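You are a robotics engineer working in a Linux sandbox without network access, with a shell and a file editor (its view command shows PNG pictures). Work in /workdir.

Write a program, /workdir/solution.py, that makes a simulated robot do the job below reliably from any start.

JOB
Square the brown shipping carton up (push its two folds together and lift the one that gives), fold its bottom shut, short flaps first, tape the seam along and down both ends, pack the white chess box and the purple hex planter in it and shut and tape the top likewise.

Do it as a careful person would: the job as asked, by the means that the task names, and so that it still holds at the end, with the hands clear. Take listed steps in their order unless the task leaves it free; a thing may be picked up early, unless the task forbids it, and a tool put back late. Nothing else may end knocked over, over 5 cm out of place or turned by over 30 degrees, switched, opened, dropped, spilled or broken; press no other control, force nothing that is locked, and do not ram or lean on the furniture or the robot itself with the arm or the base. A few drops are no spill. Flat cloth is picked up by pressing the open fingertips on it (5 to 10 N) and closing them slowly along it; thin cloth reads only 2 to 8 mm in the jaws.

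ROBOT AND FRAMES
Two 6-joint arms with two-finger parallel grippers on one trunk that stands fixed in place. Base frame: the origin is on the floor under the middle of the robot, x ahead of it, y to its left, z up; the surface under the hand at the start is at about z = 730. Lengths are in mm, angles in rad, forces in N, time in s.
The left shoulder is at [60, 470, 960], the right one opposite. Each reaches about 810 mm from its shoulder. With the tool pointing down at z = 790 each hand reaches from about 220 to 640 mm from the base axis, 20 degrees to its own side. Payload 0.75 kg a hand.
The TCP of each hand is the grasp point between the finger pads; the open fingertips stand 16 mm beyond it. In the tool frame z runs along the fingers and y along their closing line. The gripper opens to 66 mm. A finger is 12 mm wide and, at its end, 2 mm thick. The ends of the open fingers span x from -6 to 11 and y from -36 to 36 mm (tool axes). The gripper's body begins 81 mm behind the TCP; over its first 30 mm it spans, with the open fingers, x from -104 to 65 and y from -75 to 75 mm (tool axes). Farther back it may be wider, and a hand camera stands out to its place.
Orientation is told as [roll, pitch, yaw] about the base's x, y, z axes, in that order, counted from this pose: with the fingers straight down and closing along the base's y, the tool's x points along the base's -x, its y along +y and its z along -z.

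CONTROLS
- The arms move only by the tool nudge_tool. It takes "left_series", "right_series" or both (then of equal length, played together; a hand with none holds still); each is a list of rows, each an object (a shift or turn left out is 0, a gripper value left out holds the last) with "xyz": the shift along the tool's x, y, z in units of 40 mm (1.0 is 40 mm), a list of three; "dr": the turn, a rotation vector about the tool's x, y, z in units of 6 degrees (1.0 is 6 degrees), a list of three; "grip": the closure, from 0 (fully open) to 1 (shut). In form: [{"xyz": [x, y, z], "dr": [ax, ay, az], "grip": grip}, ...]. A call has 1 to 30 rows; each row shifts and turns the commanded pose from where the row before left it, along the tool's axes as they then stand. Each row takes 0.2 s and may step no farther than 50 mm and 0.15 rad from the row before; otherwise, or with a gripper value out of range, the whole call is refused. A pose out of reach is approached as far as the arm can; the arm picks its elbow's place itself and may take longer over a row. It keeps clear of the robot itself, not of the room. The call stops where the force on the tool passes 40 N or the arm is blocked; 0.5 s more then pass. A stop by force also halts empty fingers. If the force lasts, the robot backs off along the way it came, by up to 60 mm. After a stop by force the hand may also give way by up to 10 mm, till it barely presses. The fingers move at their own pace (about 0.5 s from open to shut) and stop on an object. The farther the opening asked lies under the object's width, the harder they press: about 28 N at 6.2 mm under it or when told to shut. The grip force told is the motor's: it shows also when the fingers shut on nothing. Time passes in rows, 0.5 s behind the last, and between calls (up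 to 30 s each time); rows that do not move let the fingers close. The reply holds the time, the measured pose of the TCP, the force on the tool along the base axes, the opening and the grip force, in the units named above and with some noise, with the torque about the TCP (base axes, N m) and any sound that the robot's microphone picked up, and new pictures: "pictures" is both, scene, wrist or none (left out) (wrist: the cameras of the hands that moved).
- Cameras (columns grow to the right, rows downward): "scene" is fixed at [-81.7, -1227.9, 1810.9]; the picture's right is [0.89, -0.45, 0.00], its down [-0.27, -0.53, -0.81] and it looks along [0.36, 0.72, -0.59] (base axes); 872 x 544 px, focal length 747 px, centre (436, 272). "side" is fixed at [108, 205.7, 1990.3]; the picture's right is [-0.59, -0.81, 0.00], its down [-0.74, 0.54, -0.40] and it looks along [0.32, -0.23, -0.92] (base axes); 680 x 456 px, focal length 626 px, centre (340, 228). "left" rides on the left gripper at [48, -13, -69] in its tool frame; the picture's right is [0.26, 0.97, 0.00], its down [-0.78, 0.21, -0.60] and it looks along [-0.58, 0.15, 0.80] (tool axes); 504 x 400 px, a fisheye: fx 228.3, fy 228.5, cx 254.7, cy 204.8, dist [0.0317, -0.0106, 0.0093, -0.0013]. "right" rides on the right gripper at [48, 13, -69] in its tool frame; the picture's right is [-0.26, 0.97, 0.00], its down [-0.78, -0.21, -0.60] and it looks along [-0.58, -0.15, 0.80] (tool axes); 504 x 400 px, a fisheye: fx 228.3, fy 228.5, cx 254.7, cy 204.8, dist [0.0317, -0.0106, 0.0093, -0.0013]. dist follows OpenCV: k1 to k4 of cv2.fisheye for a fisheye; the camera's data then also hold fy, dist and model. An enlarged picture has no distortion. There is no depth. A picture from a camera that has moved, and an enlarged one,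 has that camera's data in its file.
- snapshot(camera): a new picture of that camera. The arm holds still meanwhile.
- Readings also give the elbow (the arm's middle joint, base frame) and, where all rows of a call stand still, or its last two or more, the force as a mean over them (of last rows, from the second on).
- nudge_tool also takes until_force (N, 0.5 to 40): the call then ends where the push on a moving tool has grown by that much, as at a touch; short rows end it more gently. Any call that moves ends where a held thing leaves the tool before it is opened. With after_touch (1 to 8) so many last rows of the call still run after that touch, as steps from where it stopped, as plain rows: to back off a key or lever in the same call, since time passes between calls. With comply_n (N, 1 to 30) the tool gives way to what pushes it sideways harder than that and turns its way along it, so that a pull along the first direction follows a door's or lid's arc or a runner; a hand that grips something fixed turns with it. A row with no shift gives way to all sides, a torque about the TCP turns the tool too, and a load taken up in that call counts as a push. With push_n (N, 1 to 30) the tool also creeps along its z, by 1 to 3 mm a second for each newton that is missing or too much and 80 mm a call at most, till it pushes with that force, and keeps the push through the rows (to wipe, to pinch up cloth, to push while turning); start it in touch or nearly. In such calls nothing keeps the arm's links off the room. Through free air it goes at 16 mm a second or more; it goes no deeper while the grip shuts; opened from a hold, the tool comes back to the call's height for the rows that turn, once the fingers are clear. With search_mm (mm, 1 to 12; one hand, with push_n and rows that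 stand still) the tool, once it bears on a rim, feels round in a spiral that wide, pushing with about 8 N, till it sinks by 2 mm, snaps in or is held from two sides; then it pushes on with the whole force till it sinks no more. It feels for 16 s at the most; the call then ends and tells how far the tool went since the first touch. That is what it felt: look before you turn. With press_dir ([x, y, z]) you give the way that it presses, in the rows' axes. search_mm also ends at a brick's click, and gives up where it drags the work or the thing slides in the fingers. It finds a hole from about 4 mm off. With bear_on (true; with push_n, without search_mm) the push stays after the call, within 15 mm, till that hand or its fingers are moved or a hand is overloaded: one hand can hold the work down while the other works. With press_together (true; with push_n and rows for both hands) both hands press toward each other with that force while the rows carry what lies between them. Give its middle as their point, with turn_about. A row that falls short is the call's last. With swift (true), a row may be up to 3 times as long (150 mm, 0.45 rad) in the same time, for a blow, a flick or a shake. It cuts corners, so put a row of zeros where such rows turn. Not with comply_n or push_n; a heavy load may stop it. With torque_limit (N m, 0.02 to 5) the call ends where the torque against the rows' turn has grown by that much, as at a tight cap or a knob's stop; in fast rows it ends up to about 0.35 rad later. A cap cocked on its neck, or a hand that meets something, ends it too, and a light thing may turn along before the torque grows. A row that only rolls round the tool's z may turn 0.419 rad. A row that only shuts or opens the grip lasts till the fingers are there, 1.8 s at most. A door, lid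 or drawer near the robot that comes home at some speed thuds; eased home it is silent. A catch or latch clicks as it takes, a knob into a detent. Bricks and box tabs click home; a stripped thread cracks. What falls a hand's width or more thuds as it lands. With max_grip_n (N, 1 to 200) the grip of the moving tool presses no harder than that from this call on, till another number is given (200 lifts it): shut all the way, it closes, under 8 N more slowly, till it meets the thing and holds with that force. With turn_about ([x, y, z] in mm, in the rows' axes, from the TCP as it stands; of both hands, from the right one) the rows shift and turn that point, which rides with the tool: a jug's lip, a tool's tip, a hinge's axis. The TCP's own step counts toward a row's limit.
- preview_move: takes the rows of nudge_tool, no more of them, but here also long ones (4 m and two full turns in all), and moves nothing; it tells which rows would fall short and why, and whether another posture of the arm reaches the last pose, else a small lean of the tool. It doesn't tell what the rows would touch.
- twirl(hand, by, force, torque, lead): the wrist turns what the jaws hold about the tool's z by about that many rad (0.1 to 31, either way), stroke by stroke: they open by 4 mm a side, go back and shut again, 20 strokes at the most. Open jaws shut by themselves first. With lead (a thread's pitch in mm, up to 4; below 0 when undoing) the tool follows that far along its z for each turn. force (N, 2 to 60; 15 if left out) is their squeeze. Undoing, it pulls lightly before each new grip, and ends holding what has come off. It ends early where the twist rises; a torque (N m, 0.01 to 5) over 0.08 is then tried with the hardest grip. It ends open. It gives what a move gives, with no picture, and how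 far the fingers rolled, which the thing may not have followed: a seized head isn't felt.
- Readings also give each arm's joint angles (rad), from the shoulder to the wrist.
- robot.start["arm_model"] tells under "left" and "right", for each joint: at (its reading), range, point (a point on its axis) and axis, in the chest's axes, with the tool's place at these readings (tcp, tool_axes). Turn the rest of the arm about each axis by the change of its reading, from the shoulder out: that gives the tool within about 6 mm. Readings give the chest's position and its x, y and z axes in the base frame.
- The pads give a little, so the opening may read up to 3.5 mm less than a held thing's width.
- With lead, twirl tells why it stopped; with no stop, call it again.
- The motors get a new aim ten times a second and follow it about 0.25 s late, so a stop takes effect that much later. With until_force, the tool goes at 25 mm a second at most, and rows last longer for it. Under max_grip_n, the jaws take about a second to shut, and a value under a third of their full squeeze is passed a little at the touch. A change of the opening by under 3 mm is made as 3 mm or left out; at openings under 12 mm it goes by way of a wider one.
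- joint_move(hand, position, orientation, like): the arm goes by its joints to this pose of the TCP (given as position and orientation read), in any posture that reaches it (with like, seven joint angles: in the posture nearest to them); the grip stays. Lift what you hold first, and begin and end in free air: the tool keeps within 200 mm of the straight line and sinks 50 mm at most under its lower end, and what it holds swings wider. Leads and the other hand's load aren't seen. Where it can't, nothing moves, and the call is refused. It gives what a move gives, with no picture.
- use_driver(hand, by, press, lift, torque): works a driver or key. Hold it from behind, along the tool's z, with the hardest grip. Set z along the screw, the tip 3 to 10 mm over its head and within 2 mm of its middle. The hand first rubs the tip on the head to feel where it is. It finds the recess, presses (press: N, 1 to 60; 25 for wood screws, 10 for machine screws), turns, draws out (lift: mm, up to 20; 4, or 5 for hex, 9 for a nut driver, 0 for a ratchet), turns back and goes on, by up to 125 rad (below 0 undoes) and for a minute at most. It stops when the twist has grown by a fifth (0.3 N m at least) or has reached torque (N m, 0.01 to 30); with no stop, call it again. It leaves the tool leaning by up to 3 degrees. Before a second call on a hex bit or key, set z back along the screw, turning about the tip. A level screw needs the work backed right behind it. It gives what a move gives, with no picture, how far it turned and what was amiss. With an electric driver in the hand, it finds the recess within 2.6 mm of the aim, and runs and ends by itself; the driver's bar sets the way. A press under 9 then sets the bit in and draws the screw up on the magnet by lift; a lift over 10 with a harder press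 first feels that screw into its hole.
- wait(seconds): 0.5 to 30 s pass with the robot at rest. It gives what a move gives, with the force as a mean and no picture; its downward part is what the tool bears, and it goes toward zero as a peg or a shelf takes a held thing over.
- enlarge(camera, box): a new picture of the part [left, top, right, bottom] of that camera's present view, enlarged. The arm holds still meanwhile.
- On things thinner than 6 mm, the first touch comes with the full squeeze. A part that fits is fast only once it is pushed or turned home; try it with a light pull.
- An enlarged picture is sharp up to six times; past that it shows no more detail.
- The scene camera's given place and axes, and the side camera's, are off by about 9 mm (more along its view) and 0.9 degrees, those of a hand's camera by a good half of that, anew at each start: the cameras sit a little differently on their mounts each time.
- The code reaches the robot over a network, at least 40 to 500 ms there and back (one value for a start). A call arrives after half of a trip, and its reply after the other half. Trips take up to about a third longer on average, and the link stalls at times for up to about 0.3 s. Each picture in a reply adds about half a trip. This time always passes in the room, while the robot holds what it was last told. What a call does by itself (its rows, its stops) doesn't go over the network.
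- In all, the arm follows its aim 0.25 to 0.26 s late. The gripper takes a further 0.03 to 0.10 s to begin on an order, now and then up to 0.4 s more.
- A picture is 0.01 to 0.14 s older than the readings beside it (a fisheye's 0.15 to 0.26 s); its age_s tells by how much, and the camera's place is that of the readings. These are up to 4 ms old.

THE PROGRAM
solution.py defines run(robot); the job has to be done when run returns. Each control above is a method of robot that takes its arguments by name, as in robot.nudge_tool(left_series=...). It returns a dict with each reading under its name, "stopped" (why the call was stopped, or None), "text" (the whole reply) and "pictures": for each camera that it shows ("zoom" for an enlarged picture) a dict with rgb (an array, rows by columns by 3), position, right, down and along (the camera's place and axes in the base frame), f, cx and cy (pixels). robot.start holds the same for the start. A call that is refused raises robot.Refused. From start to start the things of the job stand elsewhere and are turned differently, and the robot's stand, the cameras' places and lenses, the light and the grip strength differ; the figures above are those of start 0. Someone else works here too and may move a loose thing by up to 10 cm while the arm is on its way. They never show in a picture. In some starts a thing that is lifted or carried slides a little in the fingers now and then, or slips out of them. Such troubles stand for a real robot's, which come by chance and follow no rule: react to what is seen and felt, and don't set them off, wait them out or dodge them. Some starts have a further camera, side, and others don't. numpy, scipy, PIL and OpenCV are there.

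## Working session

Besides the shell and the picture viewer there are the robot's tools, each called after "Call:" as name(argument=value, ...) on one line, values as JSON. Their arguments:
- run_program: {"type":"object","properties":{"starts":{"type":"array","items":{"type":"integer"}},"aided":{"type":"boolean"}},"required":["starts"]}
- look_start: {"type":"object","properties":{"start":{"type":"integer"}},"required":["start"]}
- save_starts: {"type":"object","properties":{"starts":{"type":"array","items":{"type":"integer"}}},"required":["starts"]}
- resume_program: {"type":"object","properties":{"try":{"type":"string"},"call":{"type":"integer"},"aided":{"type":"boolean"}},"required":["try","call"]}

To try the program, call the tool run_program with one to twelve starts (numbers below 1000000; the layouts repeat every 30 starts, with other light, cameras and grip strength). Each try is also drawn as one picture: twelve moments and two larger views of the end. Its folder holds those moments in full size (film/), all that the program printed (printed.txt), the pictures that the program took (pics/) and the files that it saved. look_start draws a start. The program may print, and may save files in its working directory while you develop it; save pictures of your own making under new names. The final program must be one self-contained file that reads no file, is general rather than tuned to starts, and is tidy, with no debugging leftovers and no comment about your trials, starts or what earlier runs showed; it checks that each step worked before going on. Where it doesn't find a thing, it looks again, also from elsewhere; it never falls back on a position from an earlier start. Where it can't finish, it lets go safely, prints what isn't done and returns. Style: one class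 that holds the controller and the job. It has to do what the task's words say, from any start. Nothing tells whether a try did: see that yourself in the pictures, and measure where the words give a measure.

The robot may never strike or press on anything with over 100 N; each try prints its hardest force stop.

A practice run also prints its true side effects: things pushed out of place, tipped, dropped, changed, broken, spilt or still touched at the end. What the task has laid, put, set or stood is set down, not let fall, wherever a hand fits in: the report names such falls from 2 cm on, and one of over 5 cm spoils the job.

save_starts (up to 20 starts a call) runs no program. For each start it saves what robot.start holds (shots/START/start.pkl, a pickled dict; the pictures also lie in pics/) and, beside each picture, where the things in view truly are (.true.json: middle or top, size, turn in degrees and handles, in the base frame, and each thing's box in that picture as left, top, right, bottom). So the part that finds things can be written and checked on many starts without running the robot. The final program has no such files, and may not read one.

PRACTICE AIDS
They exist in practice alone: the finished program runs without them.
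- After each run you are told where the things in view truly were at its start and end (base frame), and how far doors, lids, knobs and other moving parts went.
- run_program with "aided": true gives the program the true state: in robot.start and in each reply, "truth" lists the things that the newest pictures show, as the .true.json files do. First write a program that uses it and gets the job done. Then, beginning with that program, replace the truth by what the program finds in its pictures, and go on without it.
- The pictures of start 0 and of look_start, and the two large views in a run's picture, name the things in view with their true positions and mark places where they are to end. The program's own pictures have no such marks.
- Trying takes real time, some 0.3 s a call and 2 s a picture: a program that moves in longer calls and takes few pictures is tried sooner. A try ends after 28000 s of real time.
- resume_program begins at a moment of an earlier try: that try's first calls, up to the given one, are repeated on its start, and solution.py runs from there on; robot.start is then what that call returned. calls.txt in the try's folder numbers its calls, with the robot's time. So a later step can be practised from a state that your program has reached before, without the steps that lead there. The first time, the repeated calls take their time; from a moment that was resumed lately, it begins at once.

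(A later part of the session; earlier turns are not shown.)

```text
truly, at the start (base frame, mm): white chess box middle [612.0, 74.0, 749.0], turned -179.0 degrees; brown shipping carton inside top [521.0, -229.0, 803.0], turned -107.0 degrees; purple hex planter middle [599.0, 181.0, 751.0], turned 30.0 degrees; brown shipping carton back bottom flap middle [440.0, -351.0, 741.0], turned to 0.0 degrees (shut 90.0, open 0.0); brown shipping carton right bottom flap middle [434.0, -385.0, 734.0], turned to -0.0 degrees (shut 90.0, open 0.0); brown shipping carton front bottom flap middle [482.0, -217.0, 732.0], turned to 0.0 degrees (shut 90.0, open 0.0); brown shipping carton back wall middle [523.0, -376.0, 741.0], turned to 178.0 degrees (shut 90.0, open 0.0); brown shipping carton left bottom flap middle [496.0, -185.0, 738.0], turned to 0.0 degrees (shut 90.0, open 0.0); brown shipping carton right wall middle [512.0, -410.0, 734.0], turned to 2.0 degrees (shut 90.0, open 0.0); brown shipping carton left wall middle [574.0, -209.0, 738.0], turned to 2.0 degrees (shut 90.0, open 0.0); brown shipping carton back top flap middle [605.0, -402.0, 741.0], turned to 0.0 degrees (shut 90.0, open 0.0); brown shipping carton right top flap middle [591.0, -434.0, 734.0], turned to -0.0 degrees (shut 90.0, open 0.0); brown shipping carton front top flap middle [647.0, -268.0, 732.0], turned to 0.0 degrees (shut 90.0, open 0.0); brown shipping carton left top flap middle [653.0, -233.0, 738.0], turned to 0.0 degrees (shut 90.0, open 0.0)
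truly, at the end (base frame, mm): brown shipping carton middle [391.0, -89.0, 782.0], turned -41.0 degrees; white chess box middle [345.0, -141.0, 753.0], turned -131.0 degrees; brown shipping carton inside top [343.0, -143.0, 738.0], turned -41.0 degrees; purple hex planter middle [373.0, -115.0, 793.0], turned 137.0 degrees; brown shipping carton right top flap middle [397.0, -192.0, 829.0], turned to 90.8 degrees (shut 90.0, open 0.0); brown shipping carton back top flap middle [321.0, -172.0, 833.0], turned to 90.0 degrees (shut 90.0, open 0.0); brown shipping carton right wall middle [425.0, -215.0, 782.0], turned to 88.8 degrees (shut 90.0, open 0.0); brown shipping carton back wall middle [298.0, -199.0, 782.0], turned to 91.2 degrees (shut 90.0, open 0.0); brown shipping carton front top flap middle [367.0, -116.0, 833.0], turned to 90.4 degrees (shut 90.0, open 0.0); brown shipping carton back bottom flap middle [321.0, -172.0, 732.0], turned to 90.0 degrees (shut 90.0, open 0.0); brown shipping carton left top flap middle [291.0, -97.0, 829.0], turned to 90.8 degrees (shut 90.0, open 0.0)
truly, parts that move: brown shipping carton back bottom flap turns from 90 (shut) to 0 (open) degrees: 0 at the start, -1.5 to 90.5 on the way, 90 at the end; brown shipping carton right bottom flap turns from 90 (shut) to 0 (open) degrees: -0 at the start, -0 to 156.6 on the way, 89.7 at the end; brown shipping carton front bottom flap turns from 90 (shut) to 0 (open) degrees: 0 at the start, -0.6 to 90 on the way, 90 at the end; brown shipping carton back wall turns from 90 (shut) to 0 (open) degrees: 178 at the start, 45 to 178 on the way, 91.2 at the end; brown shipping carton left bottom flap turns from 90 (shut) to 0 (open) degrees: 0 at the start, 0 to 147.7 on the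 way, 89.7 at the end; brown shipping carton right wall turns from 90 (shut) to 0 (open) degrees: 2 at the start, 2 to 135 on the way, 88.8 at the end; brown shipping carton left wall turns from 90 (shut) to 0 (open) degrees: 2 at the start, 2 to 135 on the way, 88.8 at the end; brown shipping carton back top flap turns from 90 (shut) to 0 (open) degrees: 0 at the start, -2.6 to 90.4 on the way, 90 at the end
The carton is packed, shut and taped.

start 34: the program ran to its end; ended at 1351 s after 762 calls; force stops 0; side effects: none; picture: runs/096_start34/film.png
truly, at the start (base frame, mm): brown shipping carton middle [447.0, -223.0, 732.0], turned 153.0 degrees; white chess box middle [476.0, 177.0, 749.0], turned -9.0 degrees; brown shipping carton inside top [467.0, -183.0, 803.0], turned 153.0 degrees; purple hex planter middle [361.0, 39.0, 751.0], turned 28.0 degrees; brown shipping carton left wall middle [478.0, -239.0, 738.0], turned to 2.0 degrees (shut 90.0, open 0.0); brown shipping carton left top flap middle [440.0, -312.0, 738.0], turned to 0.0 degrees (shut 90.0, open 0.0); brown shipping carton front top flap middle [407.0, -300.0, 732.0], turned to 0.0 degrees (shut 90.0, open 0.0); brown shipping carton left bottom flap middle [516.0, -166.0, 738.0], turned to 0.0 degrees (shut 90.0, open 0.0); brown shipping carton back bottom flap middle [362.0, -82.0, 741.0], turned to 0.0 degrees (shut 90.0, open 0.0); brown shipping carton front bottom flap middle [487.0, -146.0, 732.0], turned to 0.0 degrees (shut 90.0, open 0.0); brown shipping carton back wall middle [323.0, -159.0, 741.0], turned to 178.0 degrees (shut 90.0, open 0.0); brown shipping carton back top flap middle [283.0, -235.0, 741.0], turned to 0.0 degrees (shut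 90.0, open 0.0); carton leaflet middle [816.0, -263.0, 863.0], turned -91.0 degrees; blue tape gun middle [580.0, -558.0, 759.0], turned -1.0 degrees
truly, at the end (base frame, mm): brown shipping carton middle [395.0, -100.0, 782.0], turned -47.0 degrees; white chess box middle [349.0, -145.0, 753.0], turned 41.0 degrees; brown shipping carton inside top [342.0, -149.0, 738.0], turned -47.0 degrees; purple hex planter middle [367.0, -124.0, 793.0], turned -168.0 degrees; brown shipping carton right top flap middle [391.0, -202.0, 828.0], turned to 92.3 degrees (shut 90.0, open 0.0); brown shipping carton back top flap middle [317.0, -175.0, 833.0], turned to 90.3 degrees (shut 90.0, open 0.0); brown shipping carton right wall middle [415.0, -228.0, 782.0], turned to 88.9 degrees (shut 90.0, open 0.0); brown shipping carton back wall middle [291.0, -199.0, 782.0], turned to 91.1 degrees (shut 90.0, open 0.0); brown shipping carton front top flap middle [369.0, -124.0, 833.0], turned to 90.5 degrees (shut 90.0, open 0.0); blue tape gun middle [582.0, -559.0, 759.0], turned -2.0 degrees; brown shipping carton back bottom flap middle [317.0, -175.0, 732.0], turned to 90.0 degrees (shut 90.0, open 0.0); brown shipping carton left top flap middle [295.0, -97.0, 827.0], turned to 92.8 degrees (shut 90.0, open 0.0)
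truly, parts that move: brown shipping carton left wall turns from 90 (shut) to 0 (open) degrees: 2 at the start, 2 to 135 on the way, 88.9 at the end; brown shipping carton left top flap turns from 90 (shut) to 0 (open) degrees: 0 at the start, 0 to 154.2 on the way, 92.8 at the end; brown shipping carton front top flap turns from 90 (shut) to 0 (open) degrees: 0 at the start, -3.9 to 90.8 on the way, 90.5 at the end; brown shipping carton left bottom flap turns from 90 (shut) to 0 (open) degrees: 0 at the start, 0 to 147 on the way, 89.7 at the end; brown shipping carton back bottom flap turns from 90 (shut) to 0 (open) degrees: 0 at the start, -1.2 to 90.4 on the way, 90 at the end; brown shipping carton front bottom flap turns from 90 (shut) to 0 (open) degrees: 0 at the start, 0 to 90 on the way, 90 at the end; brown shipping carton back wall turns from 90 (shut) to 0 (open) degrees: 178 at the start, 45 to 178 on the way, 91.1 at the end; brown shipping carton back top flap turns from 90 (shut) to 0 (open) degrees: 0 at the start, -2.6 to 90.4 on the way, 90.3 at the end
The carton is packed, shut and taped.

start 35: the program ran to its end; ended at 340 s after 207 calls; force stops 0; side effects: none; picture: runs/096_start35/film.png
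truly, at the start (base frame, mm): brown shipping carton middle [527.0, -275.0, 732.0], turned -94.0 degrees; white chess box middle [465.0, -33.0, 749.0], turned 163.0 degrees; brown shipping carton inside top [482.0, -272.0, 803.0], turned -94.0 degrees; purple hex planter middle [560.0, 63.0, 751.0], turned 94.0 degrees; brown shipping carton front bottom flap middle [440.0, -269.0, 732.0], turned to 0.0 degrees (shut 90.0, open 0.0); brown shipping carton left bottom flap middle [447.0, -234.0, 738.0], turned to 0.0 degrees (shut 90.0, open 0.0); brown shipping carton back bottom flap middle [431.0, -409.0, 741.0], turned to 0.0 degrees (shut 90.0, open 0.0); brown shipping carton left wall middle [529.0, -240.0, 738.0], turned to 2.0 degrees (shut 90.0, open 0.0); brown shipping carton back wall middle [517.0, -414.0, 741.0], turned to 178.0 degrees (shut 90.0, open 0.0); brown shipping carton front top flap middle [613.0, -281.0, 732.0], turned to 0.0 degrees (shut 90.0, open 0.0); brown shipping carton left top flap middle [611.0, -245.0, 738.0], turned to 0.0 degrees (shut 90.0, open 0.0); brown shipping carton back top flap middle [603.0, -420.0, 741.0], turned to 0.0 degrees (shut 90.0, open 0.0)
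truly, at the end (base frame, mm): brown shipping carton middle [435.0, -90.0, 851.0], turned -26.0 degrees; white chess box middle [282.0, 204.0, 749.0], turned -89.0 degrees; brown shipping carton inside top [467.0, -25.0, 896.0], turned -26.0 degrees; purple hex planter middle [506.0, 204.0, 751.0], turned 96.0 degrees; brown shipping carton front bottom flap middle [436.0, -88.0, 938.0], turned to 3.6 degrees (shut 90.0, open 0.0)
truly, parts that move: brown shipping carton front bottom flap turns from 90 (shut) to 0 (open) degrees: 0 at the start, -0.2 to 3.6 on the way, 3.6 at the end; brown shipping carton left bottom flap turns from 90 (shut) to 0 (open) degrees: 0 at the start, 0 to 147.1 on the way, 76.7 at the end; brown shipping carton back bottom flap turns from 90 (shut) to 0 (open) degrees: 0 at the start, -1.1 to 0 on the way, -1 at the end; brown shipping carton left wall turns from 90 (shut) to 0 (open) degrees: 2 at the start, 2 to 135 on the way, 88.7 at the end; brown shipping carton back wall turns from 90 (shut) to 0 (open) degrees: 178 at the start, 45 to 178 on the way, 91.3 at the end; brown shipping carton front top flap turns from 90 (shut) to 0 (open) degrees: 0 at the start, -5.3 to 4.3 on the way, -5.3 at the end; brown shipping carton left top flap turns from 90 (shut) to 0 (open) degrees: 0 at the start, 0 to 0.7 on the way, 0.7 at the end; brown shipping carton back top flap turns from 90 (shut) to 0 (open) degrees: 0 at the start, 0 to 6.8 on the way, 6.8 at the end
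Not done: shutting and taping its bottom, turning it over, packing it, turning it to the gun, shutting and taping its top (the carton isn't as expected).

start 36: the program ran to its end; ended at 1445 s after 815 calls; force stops 0; side effects: none; picture: runs/096_start36/film.png
truly, at the start (base frame, mm): brown shipping carton middle [436.0, -148.0, 732.0], turned -96.0 degrees; white chess box middle [484.0, 35.0, 749.0], turned -172.0 degrees; brown shipping carton inside top [392.0, -144.0, 803.0], turned -96.0 degrees; purple hex planter middle [368.0, 165.0, 751.0], turned 110.0 degrees; brown shipping carton back wall middle [421.0, -288.0, 741.0], turned to 178.0 degrees (shut 90.0, open 0.0); brown shipping carton back bottom flap middle [336.0, -279.0, 741.0], turned to 0.0 degrees (shut 90.0, open 0.0); brown shipping carton back top flap middle [507.0, -297.0, 741.0], turned to 0.0 degrees (shut 90.0, open 0.0); brown shipping carton front bottom flap middle [350.0, -140.0, 732.0], turned to 0.0 degrees (shut 90.0, open 0.0); brown shipping carton left wall middle [440.0, -114.0, 738.0], turned to 2.0 degrees (shut 90.0, open 0.0); brown shipping carton left bottom flap middle [358.0, -105.0, 738.0], turned to 0.0 degrees (shut 90.0, open 0.0); brown shipping carton front top flap middle [522.0, -157.0, 732.0], turned to 0.0 degrees (shut 90.0, open 0.0); brown shipping carton left top flap middle [522.0, -122.0, 738.0], turned to 0.0 degrees (shut 90.0, open 0.0); carton leaflet middle [773.0, -275.0, 863.0], turned -91.0 degrees
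truly, at the end (base frame, mm): brown shipping carton middle [383.0, -99.0, 782.0], turned -41.0 degrees; white chess box middle [333.0, -145.0, 753.0], turned -132.0 degrees; brown shipping carton inside top [335.0, -153.0, 738.0], turned -41.0 degrees; purple hex planter middle [358.0, -121.0, 793.0], turned -164.0 degrees; brown shipping carton right top flap middle [388.0, -199.0, 829.0], turned to 90.0 degrees (shut 90.0, open 0.0); brown shipping carton back top flap middle [310.0, -178.0, 833.0], turned to 89.9 degrees (shut 90.0, open 0.0); brown shipping carton right wall middle [414.0, -223.0, 782.0], turned to 90.8 degrees (shut 90.0, open 0.0); brown shipping carton back wall middle [286.0, -205.0, 782.0], turned to 89.2 degrees (shut 90.0, open 0.0); brown shipping carton front top flap middle [359.0, -126.0, 833.0], turned to 90.3 degrees (shut 90.0, open 0.0); brown shipping carton left top flap middle [280.0, -105.0, 828.0], turned to 91.2 degrees (shut 90.0, open 0.0); brown shipping carton back bottom flap middle [310.0, -178.0, 732.0], turned to 90.0 degrees (shut 90.0, open 0.0)
truly, parts that move: brown shipping carton back wall turns from 90 (shut) to 0 (open) degrees: 178 at the start, 45 to 178 on the way, 89.2 at the end; brown shipping carton back bottom flap turns from 90 (shut) to 0 (open) degrees: 0 at the start, -2.8 to 90.5 on the way, 90 at the end; brown shipping carton back top flap turns from 90 (shut) to 0 (open) degrees: 0 at the start, -3 to 90.3 on the way, 89.9 at the end; brown shipping carton front bottom flap turns from 90 (shut) to 0 (open) degrees: 0 at the start, 0 to 90.2 on the way, 90 at the end; brown shipping carton left wall turns from 90 (shut) to 0 (open) degrees: 2 at the start, 2 to 135 on the way, 90.8 at the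 end; brown shipping carton left bottom flap turns from 90 (shut) to 0 (open) degrees: 0 at the start, 0 to 145.5 on the way, 89.7 at the end; brown shipping carton front top flap turns from 90 (shut) to 0 (open) degrees: 0 at the start, -6.1 to 90.9 on the way, 90.3 at the end; brown shipping carton left top flap turns from 90 (shut) to 0 (open) degrees: 0 at the start, 0 to 154.3 on the way, 91.2 at the end
The carton is packed, shut and taped.

start 37: the program ran to its end; ended at 1150 s after 693 calls; force stops 5, the hardest at 50 N; side effects: none; picture: runs/096_start37/film.png
truly, at the start (base frame, mm): brown shipping carton middle [487.0, -220.0, 732.0], turned -91.0 degrees; white chess box middle [558.0, 61.0, 749.0], turned 53.0 degrees; brown shipping carton inside top [443.0, -219.0, 803.0], turned -91.0 degrees; purple hex planter middle [562.0, 281.0, 751.0], turned 47.0 degrees; brown shipping carton back bottom flap middle [399.0, -358.0, 741.0], turned to 0.0 degrees (shut 90.0, open 0.0); brown shipping carton front bottom flap middle [401.0, -218.0, 732.0], turned to 0.0 degrees (shut 90.0, open 0.0); brown shipping carton left bottom flap middle [406.0, -183.0, 738.0], turned to 0.0 degrees (shut 90.0, open 0.0); brown shipping carton back wall middle [485.0, -360.0, 741.0], turned to 178.0 degrees (shut 90.0, open 0.0); brown shipping carton left wall middle [488.0, -185.0, 738.0], turned to 2.0 degrees (shut 90.0, open 0.0); brown shipping carton back top flap middle [571.0, -361.0, 741.0], turned to 0.0 degrees (shut 90.0, open 0.0); brown shipping carton front top flap middle [574.0, -221.0, 732.0], turned to 0.0 degrees (shut 90.0, open 0.0); brown shipping carton left top flap middle [570.0, -186.0, 738.0], turned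 to 0.0 degrees (shut 90.0, open 0.0)
truly, at the end (base frame, mm): brown shipping carton middle [454.0, -20.0, 782.0], turned -43.0 degrees; white chess box middle [402.0, -83.0, 753.0], turned 47.0 degrees; brown shipping carton inside top [405.0, -73.0, 738.0], turned -43.0 degrees; purple hex planter middle [375.0, -105.0, 793.0], turned 131.0 degrees; brown shipping carton back top flap middle [366.0, -125.0, 868.0], turned to 10.3 degrees (shut 90.0, open 0.0); brown shipping carton right top flap middle [459.0, -124.0, 828.0], turned to 92.4 degrees (shut 90.0, open 0.0); brown shipping carton back wall middle [362.0, -130.0, 782.0], turned to 92.8 degrees (shut 90.0, open 0.0); brown shipping carton right wall middle [486.0, -147.0, 782.0], turned to 87.2 degrees (shut 90.0, open 0.0)
truly, parts that move: brown shipping carton back bottom flap turns from 90 (shut) to 0 (open) degrees: 0 at the start, -1.2 to 90.6 on the way, 90 at the end; brown shipping carton front bottom flap turns from 90 (shut) to 0 (open) degrees: 0 at the start, -0.3 to 90.4 on the way, 90 at the end; brown shipping carton left bottom flap turns from 90 (shut) to 0 (open) degrees: 0 at the start, 0 to 153.5 on the way, 89.7 at the end; brown shipping carton back wall turns from 90 (shut) to 0 (open) degrees: 178 at the start, 45 to 178 on the way, 92.8 at the end; brown shipping carton left wall turns from 90 (shut) to 0 (open) degrees: 2 at the start, 2 to 135 on the way, 87.2 at the end; brown shipping carton back top flap turns from 90 (shut) to 0 (open) degrees: 0 at the start, -3.3 to 10.7 on the way, 10.3 at the end; brown shipping carton front top flap turns from 90 (shut) to 0 (open) degrees: 0 at the start, -4.9 to 7.5 on the way, -0.2 at the end; brown shipping carton left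 top flap turns from 90 (shut) to 0 (open) degrees: 0 at the start, 0 to 143.2 on the way, 75.3 at the end
Not done: shutting and taping its top (a flap doesn't stay folded).

start 38: the program ran to its end; ended at 2310 s after 1720 calls; force stops 5, the hardest at 50 N; side effects: none; picture: runs/096_start38/film.png
truly, at the start (base frame, mm): brown shipping carton middle [437.0, -293.0, 732.0], turned -95.0 degrees; white chess box middle [447.0, 60.0, 749.0], turned 110.0 degrees; brown shipping carton inside top [392.0, -289.0, 803.0], turned -95.0 degrees; purple hex planter middle [542.0, -79.0, 751.0], turned 146.0 degrees; brown shipping carton back wall middle [425.0, -432.0, 741.0], turned to 178.0 degrees (shut 90.0, open 0.0); brown shipping carton back bottom flap middle [339.0, -425.0, 741.0], turned to 0.0 degrees (shut 90.0, open 0.0); brown shipping carton front bottom flap middle [351.0, -285.0, 732.0], turned to 0.0 degrees (shut 90.0, open 0.0); brown shipping carton left wall middle [440.0, -258.0, 738.0], turned to 2.0 degrees (shut 90.0, open 0.0); brown shipping carton left bottom flap middle [357.0, -251.0, 738.0], turned to 0.0 degrees (shut 90.0, open 0.0); brown shipping carton back top flap middle [511.0, -439.0, 741.0], turned to 0.0 degrees (shut 90.0, open 0.0); brown shipping carton front top flap middle [523.0, -300.0, 732.0], turned to 0.0 degrees (shut 90.0, open 0.0); brown shipping carton left top flap middle [522.0, -264.0, 738.0], turned to 0.0 degrees (shut 90.0, open 0.0); blue tape gun middle [649.0, -613.0, 759.0], turned -7.0 degrees
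truly, at the end (base frame, mm): brown shipping carton middle [425.0, -125.0, 782.0], turned -46.0 degrees; white chess box middle [379.0, -167.0, 753.0], turned -135.0 degrees; brown shipping carton inside top [374.0, -175.0, 738.0], turned -46.0 degrees; purple hex planter middle [394.0, -149.0, 793.0], turned -104.0 degrees; brown shipping carton back top flap middle [327.0, -223.0, 869.0], turned to 7.3 degrees (shut 90.0, open 0.0); brown shipping carton right top flap middle [449.0, -252.0, 865.0], turned to -0.0 degrees (shut 90.0, open 0.0); brown shipping carton back wall middle [323.0, -227.0, 782.0], turned to 90.6 degrees (shut 90.0, open 0.0); brown shipping carton right wall middle [449.0, -252.0, 782.0], turned to 89.4 degrees (shut 90.0, open 0.0); brown shipping carton front top flap middle [425.0, -125.0, 869.0], turned to 0.3 degrees (shut 90.0, open 0.0); brown shipping carton right bottom flap middle [424.0, -227.0, 736.0], turned to 89.8 degrees (shut 90.0, open 0.0); brown shipping carton left top flap middle [300.0, -100.0, 865.0], turned to 1.3 degrees (shut 90.0, open 0.0); brown shipping carton back bottom flap middle [349.0, -202.0, 732.0], turned to 90.1 degrees (shut 90.0, open 0.0)
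truly, parts that move: brown shipping carton back wall turns from 90 (shut) to 0 (open) degrees: 178 at the start, 45 to 178 on the way, 90.6 at the end; brown shipping carton back bottom flap turns from 90 (shut) to 0 (open) degrees: 0 at the start, -1.7 to 90.9 on the way, 90.1 at the end; brown shipping carton front bottom flap turns from 90 (shut) to 0 (open) degrees: 0 at the start, 0 to 90.7 on the way, 90 at the end; brown shipping carton left wall turns from 90 (shut) to 0 (open) degrees: 2 at the start, 2 to 135 on the way, 89.4 at the end; brown shipping carton left bottom flap turns from 90 (shut) to 0 (open) degrees: 0 at the start, 0 to 147.2 on the way, 89.8 at the end; brown shipping carton back top flap turns from 90 (shut) to 0 (open) degrees: 0 at the start, 0 to 19.4 on the way, 7.3 at the end; brown shipping carton front top flap turns from 90 (shut) to 0 (open) degrees: 0 at the start, -6.4 to 6.9 on the way, 0.3 at the end; brown shipping carton left top flap turns from 90 (shut) to 0 (open) degrees: 0 at the start, -3.7 to 2.8 on the way, 1.3 at the end
Not done: shutting and taping its top (the carton isn't as expected).

start 39: the program ran to its end; ended at 1044 s after 699 calls; force stops 5, the hardest at 52 N; side effects: none; picture: runs/096_start39/film.png
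truly, at the start (base frame, mm): brown shipping carton middle [504.0, -171.0, 732.0], turned -81.0 degrees; white chess box middle [553.0, 51.0, 749.0], turned 75.0 degrees; brown shipping carton inside top [460.0, -178.0, 803.0], turned -81.0 degrees; purple hex planter middle [483.0, 166.0, 751.0], turned -90.0 degrees; brown shipping carton back bottom flap middle [441.0, -322.0, 741.0], turned to 0.0 degrees (shut 90.0, open 0.0); brown shipping carton back wall middle [526.0, -309.0, 741.0], turned to 178.0 degrees (shut 90.0, open 0.0); brown shipping carton front bottom flap middle [418.0, -184.0, 732.0], turned to 0.0 degrees (shut 90.0, open 0.0); brown shipping carton left bottom flap middle [417.0, -149.0, 738.0], turned to 0.0 degrees (shut 90.0, open 0.0); brown shipping carton left wall middle [498.0, -136.0, 738.0], turned to 2.0 degrees (shut 90.0, open 0.0); brown shipping carton back top flap middle [611.0, -295.0, 741.0], turned to 0.0 degrees (shut 90.0, open 0.0); brown shipping carton front top flap middle [589.0, -157.0, 732.0], turned to 0.0 degrees (shut 90.0, open 0.0); brown shipping carton left top flap middle [579.0, -123.0, 738.0], turned to 0.0 degrees (shut 90.0, open 0.0)
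truly, at the end (base frame, mm): brown shipping carton middle [405.0, -119.0, 782.0], turned -45.0 degrees; white chess box middle [361.0, -163.0, 753.0], turned -135.0 degrees; brown shipping carton inside top [354.0, -170.0, 738.0], turned -45.0 degrees; purple hex planter middle [382.0, -141.0, 793.0], turned 75.0 degrees; brown shipping carton back top flap middle [309.0, -221.0, 869.0], turned to 5.7 degrees (shut 90.0, open 0.0); brown shipping carton right top flap middle [432.0, -247.0, 865.0], turned to -0.2 degrees (shut 90.0, open 0.0); brown shipping carton back wall middle [307.0, -223.0, 782.0], turned to 91.8 degrees (shut 90.0, open 0.0); brown shipping carton right wall middle [431.0, -247.0, 782.0], turned to 88.2 degrees (shut 90.0, open 0.0); brown shipping carton front top flap middle [405.0, -119.0, 869.0], turned to -0.4 degrees (shut 90.0, open 0.0); brown shipping carton right bottom flap middle [406.0, -222.0, 736.0], turned to 89.8 degrees (shut 90.0, open 0.0); brown shipping carton back bottom flap middle [332.0, -198.0, 732.0], turned to 90.1 degrees (shut 90.0, open 0.0); brown shipping carton left top flap middle [281.0, -96.0, 865.0], turned to 1.3 degrees (shut 90.0, open 0.0)
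truly, parts that move: brown shipping carton back bottom flap turns from 90 (shut) to 0 (open) degrees: 0 at the start, -3.3 to 90.6 on the way, 90.1 at the end; brown shipping carton back wall turns from 90 (shut) to 0 (open) degrees: 178 at the start, 45 to 178 on the way, 91.8 at the end; brown shipping carton front bottom flap turns from 90 (shut) to 0 (open) degrees: 0 at the start, 0 to 90.2 on the way, 90 at the end; brown shipping carton left bottom flap turns from 90 (shut) to 0 (open) degrees: 0 at the start, 0 to 142.6 on the way, 89.8 at the end; brown shipping carton left wall turns from 90 (shut) to 0 (open) degrees: 2 at the start, 2 to 135 on the way, 88.2 at the end; brown shipping carton back top flap turns from 90 (shut) to 0 (open) degrees: 0 at the start, 0 to 19.4 on the way, 5.7 at the end; brown shipping carton front top flap turns from 90 (shut) to 0 (open) degrees: 0 at the start, -6.1 to 4.9 on the way, -0.4 at the end; brown shipping carton left top flap turns from 90 (shut) to 0 (open) degrees: 0 at the start, -3.3 to 1.6 on the way, 1.3 at the end
Not done: shutting and taping its top (a flap doesn't stay folded).

start 20: the program ran to its end; ended at 333 s after 201 calls; force stops 0; side effects: none; picture: runs/096_start20/film.png
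truly, at the start (base frame, mm): brown shipping carton middle [411.0, -107.0, 732.0], turned -83.0 degrees; white chess box middle [499.0, 151.0, 749.0], turned -10.0 degrees; brown shipping carton inside top [366.0, -112.0, 803.0], turned -83.0 degrees; purple hex planter middle [266.0, 120.0, 751.0], turned 178.0 degrees; brown shipping carton back bottom flap middle [342.0, -256.0, 741.0], turned to 0.0 degrees (shut 90.0, open 0.0); brown shipping carton back wall middle [428.0, -246.0, 741.0], turned to 178.0 degrees (shut 90.0, open 0.0); brown shipping carton right bottom flap middle [350.0, -291.0, 734.0], turned to -0.0 degrees (shut 90.0, open 0.0); brown shipping carton front bottom flap middle [325.0, -117.0, 732.0], turned to 0.0 degrees (shut 90.0, open 0.0); brown shipping carton right wall middle [432.0, -281.0, 734.0], turned to 2.0 degrees (shut 90.0, open 0.0); brown shipping carton left bottom flap middle [325.0, -82.0, 738.0], turned to 0.0 degrees (shut 90.0, open 0.0); brown shipping carton left wall middle [406.0, -72.0, 738.0], turned to 2.0 degrees (shut 90.0, open 0.0); brown shipping carton back top flap middle [514.0, -235.0, 741.0], turned to 0.0 degrees (shut 90.0, open 0.0); brown shipping carton right top flap middle [514.0, -270.0, 734.0], turned to -0.0 degrees (shut 90.0, open 0.0); brown shipping carton front top flap middle [496.0, -96.0, 732.0], turned to 0.0 degrees (shut 90.0, open 0.0); brown shipping carton left top flap middle [488.0, -62.0, 738.0], turned to 0.0 degrees (shut 90.0, open 0.0)
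truly, at the end (base frame, mm): brown shipping carton middle [364.0, -136.0, 851.0], turned -32.0 degrees; white chess box middle [515.0, 200.0, 749.0], turned -89.0 degrees; brown shipping carton inside top [403.0, -75.0, 896.0], turned -32.0 degrees; purple hex planter middle [295.0, 195.0, 751.0], turned 176.0 degrees; brown shipping carton front bottom flap middle [370.0, -126.0, 936.0], turned to 18.5 degrees (shut 90.0, open 0.0); brown shipping carton right bottom flap middle [463.0, -113.0, 900.0], turned to 87.4 degrees (shut 90.0, open 0.0); brown shipping carton right wall middle [493.0, -132.0, 851.0], turned to 90.1 degrees (shut 90.0, open 0.0); brown shipping carton front top flap middle [364.0, -137.0, 765.0], turned to -1.4 degrees (shut 90.0, open 0.0)
truly, parts that move: brown shipping carton back bottom flap turns from 90 (shut) to 0 (open) degrees: 0 at the start, -1.9 to 0 on the way, -0.9 at the end; brown shipping carton back wall turns from 90 (shut) to 0 (open) degrees: 178 at the start, 45 to 178 on the way, 89.9 at the end; brown shipping carton right bottom flap turns from 90 (shut) to 0 (open) degrees: -0 at the start, -0 to 160.1 on the way, 87.4 at the end; brown shipping carton front bottom flap turns from 90 (shut) to 0 (open) degrees: 0 at the start, 0 to 18.5 on the way, 18.5 at the end; brown shipping carton right wall turns from 90 (shut) to 0 (open) degrees: 2 at the start, 2 to 135 on the way, 90.1 at the end; brown shipping carton left bottom flap turns from 90 (shut) to 0 (open) degrees: 0 at the start, 0 to 147.6 on the way, 80 at the end; brown shipping carton left wall turns from 90 (shut) to 0 (open) degrees: 2 at the start, 2 to 135 on the way, 90.1 at the end; brown shipping carton back top flap turns from 90 (shut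) to 0 (open) degrees: 0 at the start, 0 to 5.8 on the way, 5.8 at the end
Not done: shutting and taping its bottom, turning it over, packing it, turning it to the gun, shutting and taping its top (the right hand has no posture for the next move).

start 24: the program ran to its end; ended at 1176 s after 755 calls; force stops 0; side effects: none; picture: runs/096_start24/film.png
truly, at the start (base frame, mm): white chess box middle [421.0, 58.0, 749.0], turned 5.0 degrees; brown shipping carton inside top [475.0, -246.0, 803.0], turned 144.0 degrees; purple hex planter middle [462.0, 201.0, 751.0], turned 105.0 degrees; brown shipping carton back top flap middle [285.0, -271.0, 741.0], turned to 0.0 degrees (shut 90.0, open 0.0); brown shipping carton front top flap middle [398.0, -353.0, 732.0], turned to 0.0 degrees (shut 90.0, open 0.0); brown shipping carton left top flap middle [429.0, -370.0, 738.0], turned to 0.0 degrees (shut 90.0, open 0.0); brown shipping carton back wall middle [335.0, -201.0, 741.0], turned to 178.0 degrees (shut 90.0, open 0.0); brown shipping carton right top flap middle [258.0, -247.0, 734.0], turned to -0.0 degrees (shut 90.0, open 0.0); brown shipping carton left wall middle [477.0, -303.0, 738.0], turned to 2.0 degrees (shut 90.0, open 0.0); brown shipping carton right wall middle [306.0, -180.0, 734.0], turned to 2.0 degrees (shut 90.0, open 0.0); brown shipping carton back bottom flap middle [385.0, -131.0, 741.0], turned to 0.0 degrees (shut 90.0, open 0.0); brown shipping carton front bottom flap middle [499.0, -212.0, 732.0], turned to 0.0 degrees (shut 90.0, open 0.0); brown shipping carton left bottom flap middle [525.0, -236.0, 738.0], turned to 0.0 degrees (shut 90.0, open 0.0)
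truly, at the end (base frame, mm): brown shipping carton middle [384.0, -89.0, 782.0], turned -44.0 degrees; white chess box middle [343.0, -138.0, 752.0], turned -132.0 degrees; brown shipping carton inside top [334.0, -141.0, 738.0], turned -44.0 degrees; purple hex planter middle [360.0, -120.0, 793.0], turned -163.0 degrees; brown shipping carton right top flap middle [386.0, -192.0, 828.0], turned to 91.7 degrees (shut 90.0, open 0.0); brown shipping carton back top flap middle [312.0, -170.0, 833.0], turned to 90.3 degrees (shut 90.0, open 0.0); brown shipping carton right wall middle [413.0, -216.0, 782.0], turned to 88.3 degrees (shut 90.0, open 0.0); brown shipping carton back wall middle [287.0, -196.0, 782.0], turned to 91.7 degrees (shut 90.0, open 0.0); brown shipping carton front top flap middle [359.0, -115.0, 833.0], turned to 90.5 degrees (shut 90.0, open 0.0); brown shipping carton back bottom flap middle [312.0, -170.0, 732.0], turned to 90.0 degrees (shut 90.0, open 0.0); brown shipping carton left top flap middle [285.0, -93.0, 827.0], turned to 93.4 degrees (shut 90.0, open 0.0)
truly, parts that move: brown shipping carton back top flap turns from 90 (shut) to 0 (open) degrees: 0 at the start, -2.9 to 90.5 on the way, 90.3 at the end; brown shipping carton front top flap turns from 90 (shut) to 0 (open) degrees: 0 at the start, -3 to 90.8 on the way, 90.5 at the end; brown shipping carton left top flap turns from 90 (shut) to 0 (open) degrees: 0 at the start, 0 to 154.1 on the way, 93.4 at the end; brown shipping carton back wall turns from 90 (shut) to 0 (open) degrees: 178 at the start, 45 to 178 on the way, 91.7 at the end; brown shipping carton right top flap turns from 90 (shut) to 0 (open) degrees: -0 at the start, -0.1 to 152.5 on the way,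 91.7 at the end; brown shipping carton left wall turns from 90 (shut) to 0 (open) degrees: 2 at the start, 2 to 135 on the way, 88.3 at the end; brown shipping carton right wall turns from 90 (shut) to 0 (open) degrees: 2 at the start, 2 to 135 on the way, 88.3 at the end; brown shipping carton back bottom flap turns from 90 (shut) to 0 (open) degrees: 0 at the start, -1.4 to 90.4 on the way, 90 at the end
The carton is packed, shut and taped.
```

```bash
cd /workdir; tools/sum 096 | cut -c1-900
```

```text
20: <0@47> <1@90> L2>33 p0.79/33 <2@135> <3@151> f0 f1 f2 !!RuntimeError: the right hand has no posture for the next move end332
     Not done: shutting and taping its bottom, turning it over, packing it, turning it to the gun, shutting and taping its top (the right hand has no posture for the next move).
24: <0@47> <1@121> L2>33 p0.73/33 <2@154> <3@173> f0 STOP328(the held thing left th) f1 f2 f3 fo@228 heldB[90 90 88 90] gu@261 R3/5 R12/13 snap R3/5 tape0.6 <4@406> <5@446> ch@482 pl@511 <6@518> <7@533> STOP845(the held thing left th) f0 f1 f3 f2 fo@584 heldT[92 91 90 90] gu@619 R3/4 R12/13 snap R3/4 tape0.4 <8@753> end1175
     The carton is packed, shut and taped.
30: <0@47> <1@88> L2>34 p0.56/35 L11>38 p0.70/39 <2@158> <3@181> f0 f1 f2 f3 fo@237 heldB[90 90 88 90] gu@271 R3/4 R12/14 snap R3/5 tape0.9 <4@413> <5@451> ch@489 SLIP planter [296.15 195.89 827.35] 771.1 pl@540 <6@547> <7@562> STOP867(the held thing left th) f0 f1 f3 f2 fo@617 heldT[92 92 90 89] gu@652 R3/4 R12/14 snap R3/5 tape0.9 <8@793> end1203
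     The carton is packed, shut and taped.
31: <0@47> <1@93> L2>34 p0.76/34 <2@138> <3@154> STOP310(the held thing left th) f0 f1 f2 f3 fo@227 heldB[90 90 89 90] gu@261 R3/5 R12/14 snap R3/4 tape1.0 <4@408> <5@450> ch@488 pl@525 <6@532> <7@549> f0 f1 f3 f2 fo@604 heldT[88 89 34 65] !!RuntimeError: the carton isn't as expected end1173
     Not done: shutting and taping its top (the carton isn't as expected).
32: <0@47> <1@90> L2>34 p0.75/33 <2@123> <3@142> STOP260(the held thing left th) f0 f1 f2 f3 fo@193 heldB[93 90 89 90] gu@227 R3/4 R12/14 snap R3/5 tape0.7 <4@368> <5@406> ch@441 pl@475 <6@482> <7@497> STOP841(the held thing left th) f0 f1 f3 f2 fo@552 heldT[93 92 90 90] gu@589 R3/4 R12/13 snap R3/5 tape0.7 <8@729> end1211
     The carton is packed, shut and taped.
33: <0@47> <1@94> L2>34 p0.79/34 <2@127> <3@143> STOP254(the held thing left th) f0 STOP280(the held thing left th) f1 f2 f3 fo@201 heldB[90 90 89 90] gu@237 R3/5 R2/5 R1/3 snap R11/61 R12/26 snap R3/4 tape0.9 <4@659> <5@697> ch@733 pl@768 <6@775> <7@791> STOP1011(the held thing left th) f0 STOP1035(the held thing left th) f1 f3 f2 fo@847 heldT[91 91 90 89] gu@882 R3/5 R2/4 snap R11/55 R12/17 snap R3/4 tape1.0 <8@1227> end1502
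     The carton is packed, shut and taped.
34: <0@47> <1@112> L2>33 p0.72/33 <2@159> <3@177> f0 STOP369(the held thing left th) f1 f2 f3 fo@230 heldB[90 90 89 90] gu@267 R3/4 R12/13 snap R3/4 tape0.9 <4@400> <5@442> ch@480 pl@514 <6@521> <7@536> f0 STOP997(the held thing left th) f1 f3 f2 fo@591 heldT[91 92 90 90] gu@626 R3/4 R12/14 snap R3/4 tape0.9 <8@760> end1351
     The carton is packed, shut and taped.
35: <0@47> <1@83> L2>33 p0.62/34 <2@134> <3@153> f0 f1 f2 !!RuntimeError: the carton isn't as expected end340
     Not done: shutting and taping its bottom, turning it over, packing it, turning it to the gun, shutting and taping its top (the carton isn't as expected).
36: <0@47> <1@97> L2>33 p0.55/34 L11>37 p0.67/38 <2@152> <3@169> STOP334(the held thing left th) f0 STOP364(the held thing left th) f1 f2 f3 fo@225 heldB[90 90 89 90] gu@260 R3/4 R12/14 snap R3/4 tape0.9 <4@400> <5@440> ch@470 SLIP planter [301.84 196.64 827.57] 881.9 pl@516 <6@523> <7@541> STOP994(the held thing left th) f0 f1 f3 f2 fo@591 heldT[94 95 91 89] gu@626 R3/4 R2/4 R12/20 snap R3/5 tape0.9 <8@813> end1445
     The carton is packed, shut and taped.
37: <0@47> <1@85> L2>33 p0.60/34 <2@118> <3@137> f0 STOP276(the held thing left th) f1 f2 f3 fo@189 heldB[90 90 89 90] gu@225 R3/4 R12/14 snap R3/5 tape1.0 <4@366> <5@407> ch@444 pl@479 <6@486> <7@501> f0 STOP848(the held thing left th) f1 STOP876(the force on the tool ) f3 STOP940(the force on the tool ) f3 STOP999(the force on the tool ) f3 STOP1060(the force on the tool ) f3 STOP1118(the force on the tool ) f3 !!RuntimeError: a flap doesn't stay folded end1150
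     Not done: shutting and taping its top (a flap doesn't stay folded).
38: <0@47> <1@106> L2>18 p0.67/33 <2@151> <3@167> f0 f1 f2 f3 fo@213 heldB[92 93 89 91] gu@247 R3/5 snap R6/17 R1/8 R2/5 snap R0/8 R0/12 R0/11 snap R3/5 tape0.0 fo@595 heldB[91 92 90 90] gu@631 R3/4 snap R6/17 R0/12 R1/12 snap R0/6 R0/12 R0/2 R1/12 snap R0/7 tape0.0 fo@1027 heldB[92 93 90 90] gu@1063 R3/5 snap R6/17 R1/8 R12/43 R0/11 R0/9 snap R3/5 tape0.8 <4@1466> <5@1506> ch@1536 pl@1565 <6@1572> <7@1590> STOP2108(the force on the tool ) f0 STOP2134(the force on the tool ) f0 STOP2185(the force on the tool ) f0 STOP2213(the force on the tool ) f0 STOP2266(the force on the tool ) f0 !!RuntimeError: the carton isn't as expected end2310
     Not done: shutting and taping its top (the carton isn't as expected).
39: <0@47> <1@95> L2>33 p0.76/33 <2@128> <3@144> f0 f1 f1 f2 f3 fo@210 heldB[90 90 89 90] gu@247 R3/5 R12/13 R0/11 R0/3 snap R3/4 tape0.9 <4@446> <5@486> ch@522 pl@558 <6@565> <7@581> STOP878(the force on the tool ) f0 STOP902(the force on the tool ) f0 STOP950(the force on the tool ) f0 STOP975(the force on the tool ) f0 STOP1021(the force on the tool ) f0 !!RuntimeError: a flap doesn't stay folded end1044
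     Not done: shutting and taping its top (a flap doesn't stay folded).
```

```bash
cd /workdir; tools/s 096 35 'step3' 14; echo; tools/s 096 20 'step3' 14; echo; tools/s 096 39 'step6' 16; echo; tools/s 096 31 'step7' 22
```

```text
[152 243.1] ==== step3 (real 218)
[159 256.6] folded 0 w87 B[147 0 -0 -1] T[0 0 0 3] c(348,-146,861) |l p(456,202,874) lag(2,-3,-1) w0 |r p(272,-79,898) lag(-7,3,-6) w15
  carton 0.86/464 at(353,-156,852) az-43 w87 (88,0,0,0) err(2,4,1) -0.6 true w87 B[77 0 -0 -1]
   flap 0 [(6, 157), (27, 188), (44, 197), (74, 292), (75, 296)]
  carton 0.86/475 at(353,-156,852) az-43 w87 (75,0,0,0) err(2,4,1) -0.6 true w87 B[77 0 -0 -1] (5 fits)
[172 279.6] folded 1 w87 B[76 156 -0 -1] c(351,-146,863) |l p(456,202,875) lag(2,-3,-1) w0 |r p(430,-220,895) lag(2,-4,-2) w13
  carton 0.91/413 at(360,-157,852) az-46 w87 (75,88,0,0) err(3,4,1) -0.8 true w87 B[76 92 -0 -1]
   flap 1 [(8, 151), (27, 193), (44, 250), (64, 224), (89, 297)]
  carton 0.91/421 at(360,-157,852) az-46 w87 (75,89,0,0) err(3,4,1) -0.8 true w87 B[76 92 -0 -1] (5 fits)
[184 301.5] folded 2 w89 B[77 81 4 -1] T[1 -0 -5 7] c(468,-26,851) |l p(456,202,875) lag(2,-3,-1) w0 |r p(321,-183,929) lag(-4,3,1) w66
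tion.py", line 1741, in seal
    self.fold_flaps()
    ~~~~~~~~~~~~~~~^^
  File "solution.py", line 1407, in fold_flaps

[150 239.3] ==== step3 (real 206)
[157 253.1] folded 0 w87 B[148 0 0 -0] T[0 0 -0 3] c(356,-150,860) |l p(414,198,875) lag(0,-2,-2) w0 |r p(275,-77,898) lag(-10,3,-7) w14
  carton 0.78/420 at(341,-147,851) az-42 w87 (88,0,0,0) err(-1,0,-1) 0.4 true w87 B[92 0 0 -0]
   flap 0 [(5, 105), (23, 104), (46, 150), (64, 178), (90, 200)]
  carton 0.80/426 at(341,-147,851) az-42 w87 (90,0,0,0) err(-1,0,0) 0.4 true w87 B[92 0 0 -0] (5 fits)
[169 277.1] folded 1 w87 B[77 160 0 -0] c(347,-141,865) |l p(414,198,876) lag(0,-2,-2) w0 |r p(419,-211,892) lag(3,-2,-1) w12
  carton 0.85/344 at(346,-146,852) az-44 w87 (90,88,0,0) err(-1,1,0) -0.1 true w87 B[77 100 0 -0]
   flap 1 [(6, 75), (35, 114), (42, 142), (61, 131), (95, 188)]
  carton 0.87/358 at(346,-146,852) az-44 w87 (90,95,0,0) err(-1,1,0) -0.2 true w87 B[77 100 0 -0] (5 fits)
[184 302.9] folded 2 w90 B[80 87 18 -1] T[0 0 -1 6] c(403,-75,851) |l p(415,198,876) lag(0,-2,-3) w0 |r p(311,-175,925) lag(-7,6,4) w66
  carton 0.76/388 at(394,-78,851) az-33 w89 (90,95,43,0) err(-1,-2,0) -0.8 true w90 B[80 87 18 -1] T[0 0 -1 6] (5 fits)
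   flap 2 [(20, 219), (20, 203), (44, 71), (69, 99), (77, 95)]
  carton 0.76/409 at(394,-78,851) az-33 w89 (90,95,77,0) err(-1,-2,0) -0.8 true w90 B[80 87 18 -1] T[0 0 -1 6] (5 fits)
1741, in seal

[564 838.6] ==== step6 (real 805)
[569 849.1] pinched w88 B[90 90 90 90] T[-1 0 -0 7] c(371,3,783) |l p(326,470,1047) lag(4,0,3) w66 |r p(308,-80,851) lag(0,-2,1) w2
[571 854.3] dragged w88 B[90 90 90 90] T[-1 -1 -0 7] c(338,-153,785) |l p(326,470,1047) lag(4,0,3) w66 |r p(419,-224,855) lag(0,0,0) w2
  carton 0.84/276 at(342,-151,781) az-41 w88 (90,90,90,90) err(-2,0,-1) 1.1 true w88 B[90 90 90 90] T[-1 -0 -0 7]
[580 865.8] ==== step7 (real 824)
    STOP t=878.5 stopped in row 18 (right hand): the force on the tool passed its limit at 47 N (the readings are from after th
[590 881.8] folded 0 w88 B[90 90 90 90] T[1 -0 -0 7] c(370,-170,783) |l p(325,470,1047) lag(0,0,0) w66 |r p(261,-65,915) lag(1,0,0) w60
  carton 0.84/252 at(373,-168,781) az-44 w90 (90,90,90,90)(88,0,0,0) err(-2,0,-2) 0.5 true w88 B[90 90 90 90] T[1 -0 -0 7]
   flap 0 [(2, 172), (27, 91), (45, 118), (63, 119), (90, 113)]
  carton 0.83/252 at(373,-168,781) az-44 w90 (90,90,90,90)(90,0,0,0) err(-2,0,-2) 0.5 true w88 B[90 90 90 90] T[1 -0 -0 7] (5 fits)
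    STOP t=902.8 stopped in row 18 (right hand): the force on the tool passed its limit at 52 N (the readings are from after th
[605 906.1] folded 0 w88 B[90 90 90 90] T[1 -0 -0 7] c(398,-193,783) |l p(325,470,1047) lag(0,0,0) w66 |r p(293,-77,907) lag(0,0,0) w61
  carton 0.70/215 at(402,-190,780) az-47 w89 (90,90,90,90)(88,0,0,0) err(0,1,-2) 0.8 true w88 B[90 90 90 90] T[1 -0 -0 7]
   flap 0 [(2, 69), (28, -27), (45, 0), (68, 4), (87, 8)]
  carton 0.69/215 at(402,-189,780) az-47 w89 (90,90,90,90)(87,0,0,0) err(0,1,-2) 0.8 true w88 B[90 90 90 90] T[1 -0 -0 7] (5 fits)
[617 921.7] pinched w88 B[90 90 90 90] c(398,-193,783) |l p(325,470,1047) lag(0,0,-1) w66 |r p(350,-240,853) lag(0,0,2) w2

[548 987.3] ==== step7 (real 896)
[555 1003.9] folded 0 w88 B[90 90 90 90] T[141 0 0 -0] c(347,-149,783) |l p(325,473,1051) lag(5,-3,-1) w66 |r p(274,-78,831) lag(-9,1,-9) w15
  carton 0.94/294 at(344,-148,781) az-42 w88 (90,90,90,90)(88,0,0,0) err(0,1,-2) 0.2 true w88 B[90 90 90 90] T[78 0 0 -0]
   flap 0 [(9, 165), (25, 189), (45, 230), (75, 249), (76, 249)]
  carton 0.96/307 at(345,-149,781) az-42 w88 (90,90,90,90)(76,0,0,0) err(0,1,-2) 0.3 true w88 B[90 90 90 90] T[78 0 0 -0] (5 fits)
[567 1030.5] folded 1 w88 B[90 90 90 90] T[78 156 0 -0] c(346,-148,783) |l p(325,473,1051) lag(5,-3,-1) w66 |r p(424,-212,823) lag(1,-3,-1) w14
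  carton 0.90/308 at(349,-153,781) az-43 w89 (90,90,90,90)(75,88,0,0) err(0,0,-1) 0.0 true w88 B[90 90 90 90] T[78 88 0 -0]
   flap 1 [(10, 134), (28, 153), (45, 196), (65, 195), (85, 238)]
  carton 0.90/319 at(349,-153,781) az-43 w89 (90,90,90,90)(75,85,0,0) err(0,0,-1) 0.0 true w88 B[90 90 90 90] T[78 88 0 -0] (5 fits)
[582 1060.2] folded 3 w87 B[90 90 90 90] T[89 89 0 81] c(363,-137,782) |l p(325,473,1051) lag(5,-3,-1) w66 |r p(319,-191,866) lag(1,-1,-7) w64
  carton 0.95/275 at(365,-132,781) az-43 w87 (90,90,90,90)(75,85,0,43) err(0,1,-2) -0.0 true w87 B[90 90 90 90] T[89 89 0 40]
   flap 3 [(12, 79), (39, 221), (40, 221), (65, 173), (75, 150)]
  carton 0.87/252 at(366,-132,781) az-43 w87 (90,90,90,90)(75,85,0,75) err(0,1,-2) -0.1 true w87 B[90 90 90 90] T[89 89 0 40] (5 fits)
[596 1086.8] folded 2 w87 B[90 90 90 90] T[89 89 69 40] c(358,-146,782) |l p(325,473,1051) lag(5,-3,-1) w66 |r p(405,-100,874) lag(-3,-2,-15) w65
  carton 0.83/282 at(351,-156,782) az-41 w87 (90,90,90,90)(75,85,43,39) err(-1,0,0) 0.1 true w87 B[90 90 90 90] T[88 89 34 40]
   flap 2 [(5, 98), (34, 274), (41, 160), (68, 110), (93, 217)]
  carton 0.89/312 at(352,-157,782) az-41 w87 (90,90,90,90)(75,85,93,39) err(0,0,0) 0.1 true w87 B[90 90 90 90] T[88 89 34 40] (5 fits)
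[603 1099.1] ==== folded (real 977)
  carton 0.98/345 at(351,-156,782) az-40 w87 (90,90,90,90)(75,85,34,39) err(-1,0,-1) 0.3 true w87 B[90 90 90 90] T[88 89 34 40]
[617 1127.4] held w87 B[90 90 90 90] T[88 89 34 65] c(362,-140,789) |l p(301,-120,862) lag(9,1,-12) w39 |r p(328,-470,1048) lag(3,0,2) w66
aceback (most recent call last):
  File "solution.py", line 1977, in run
```

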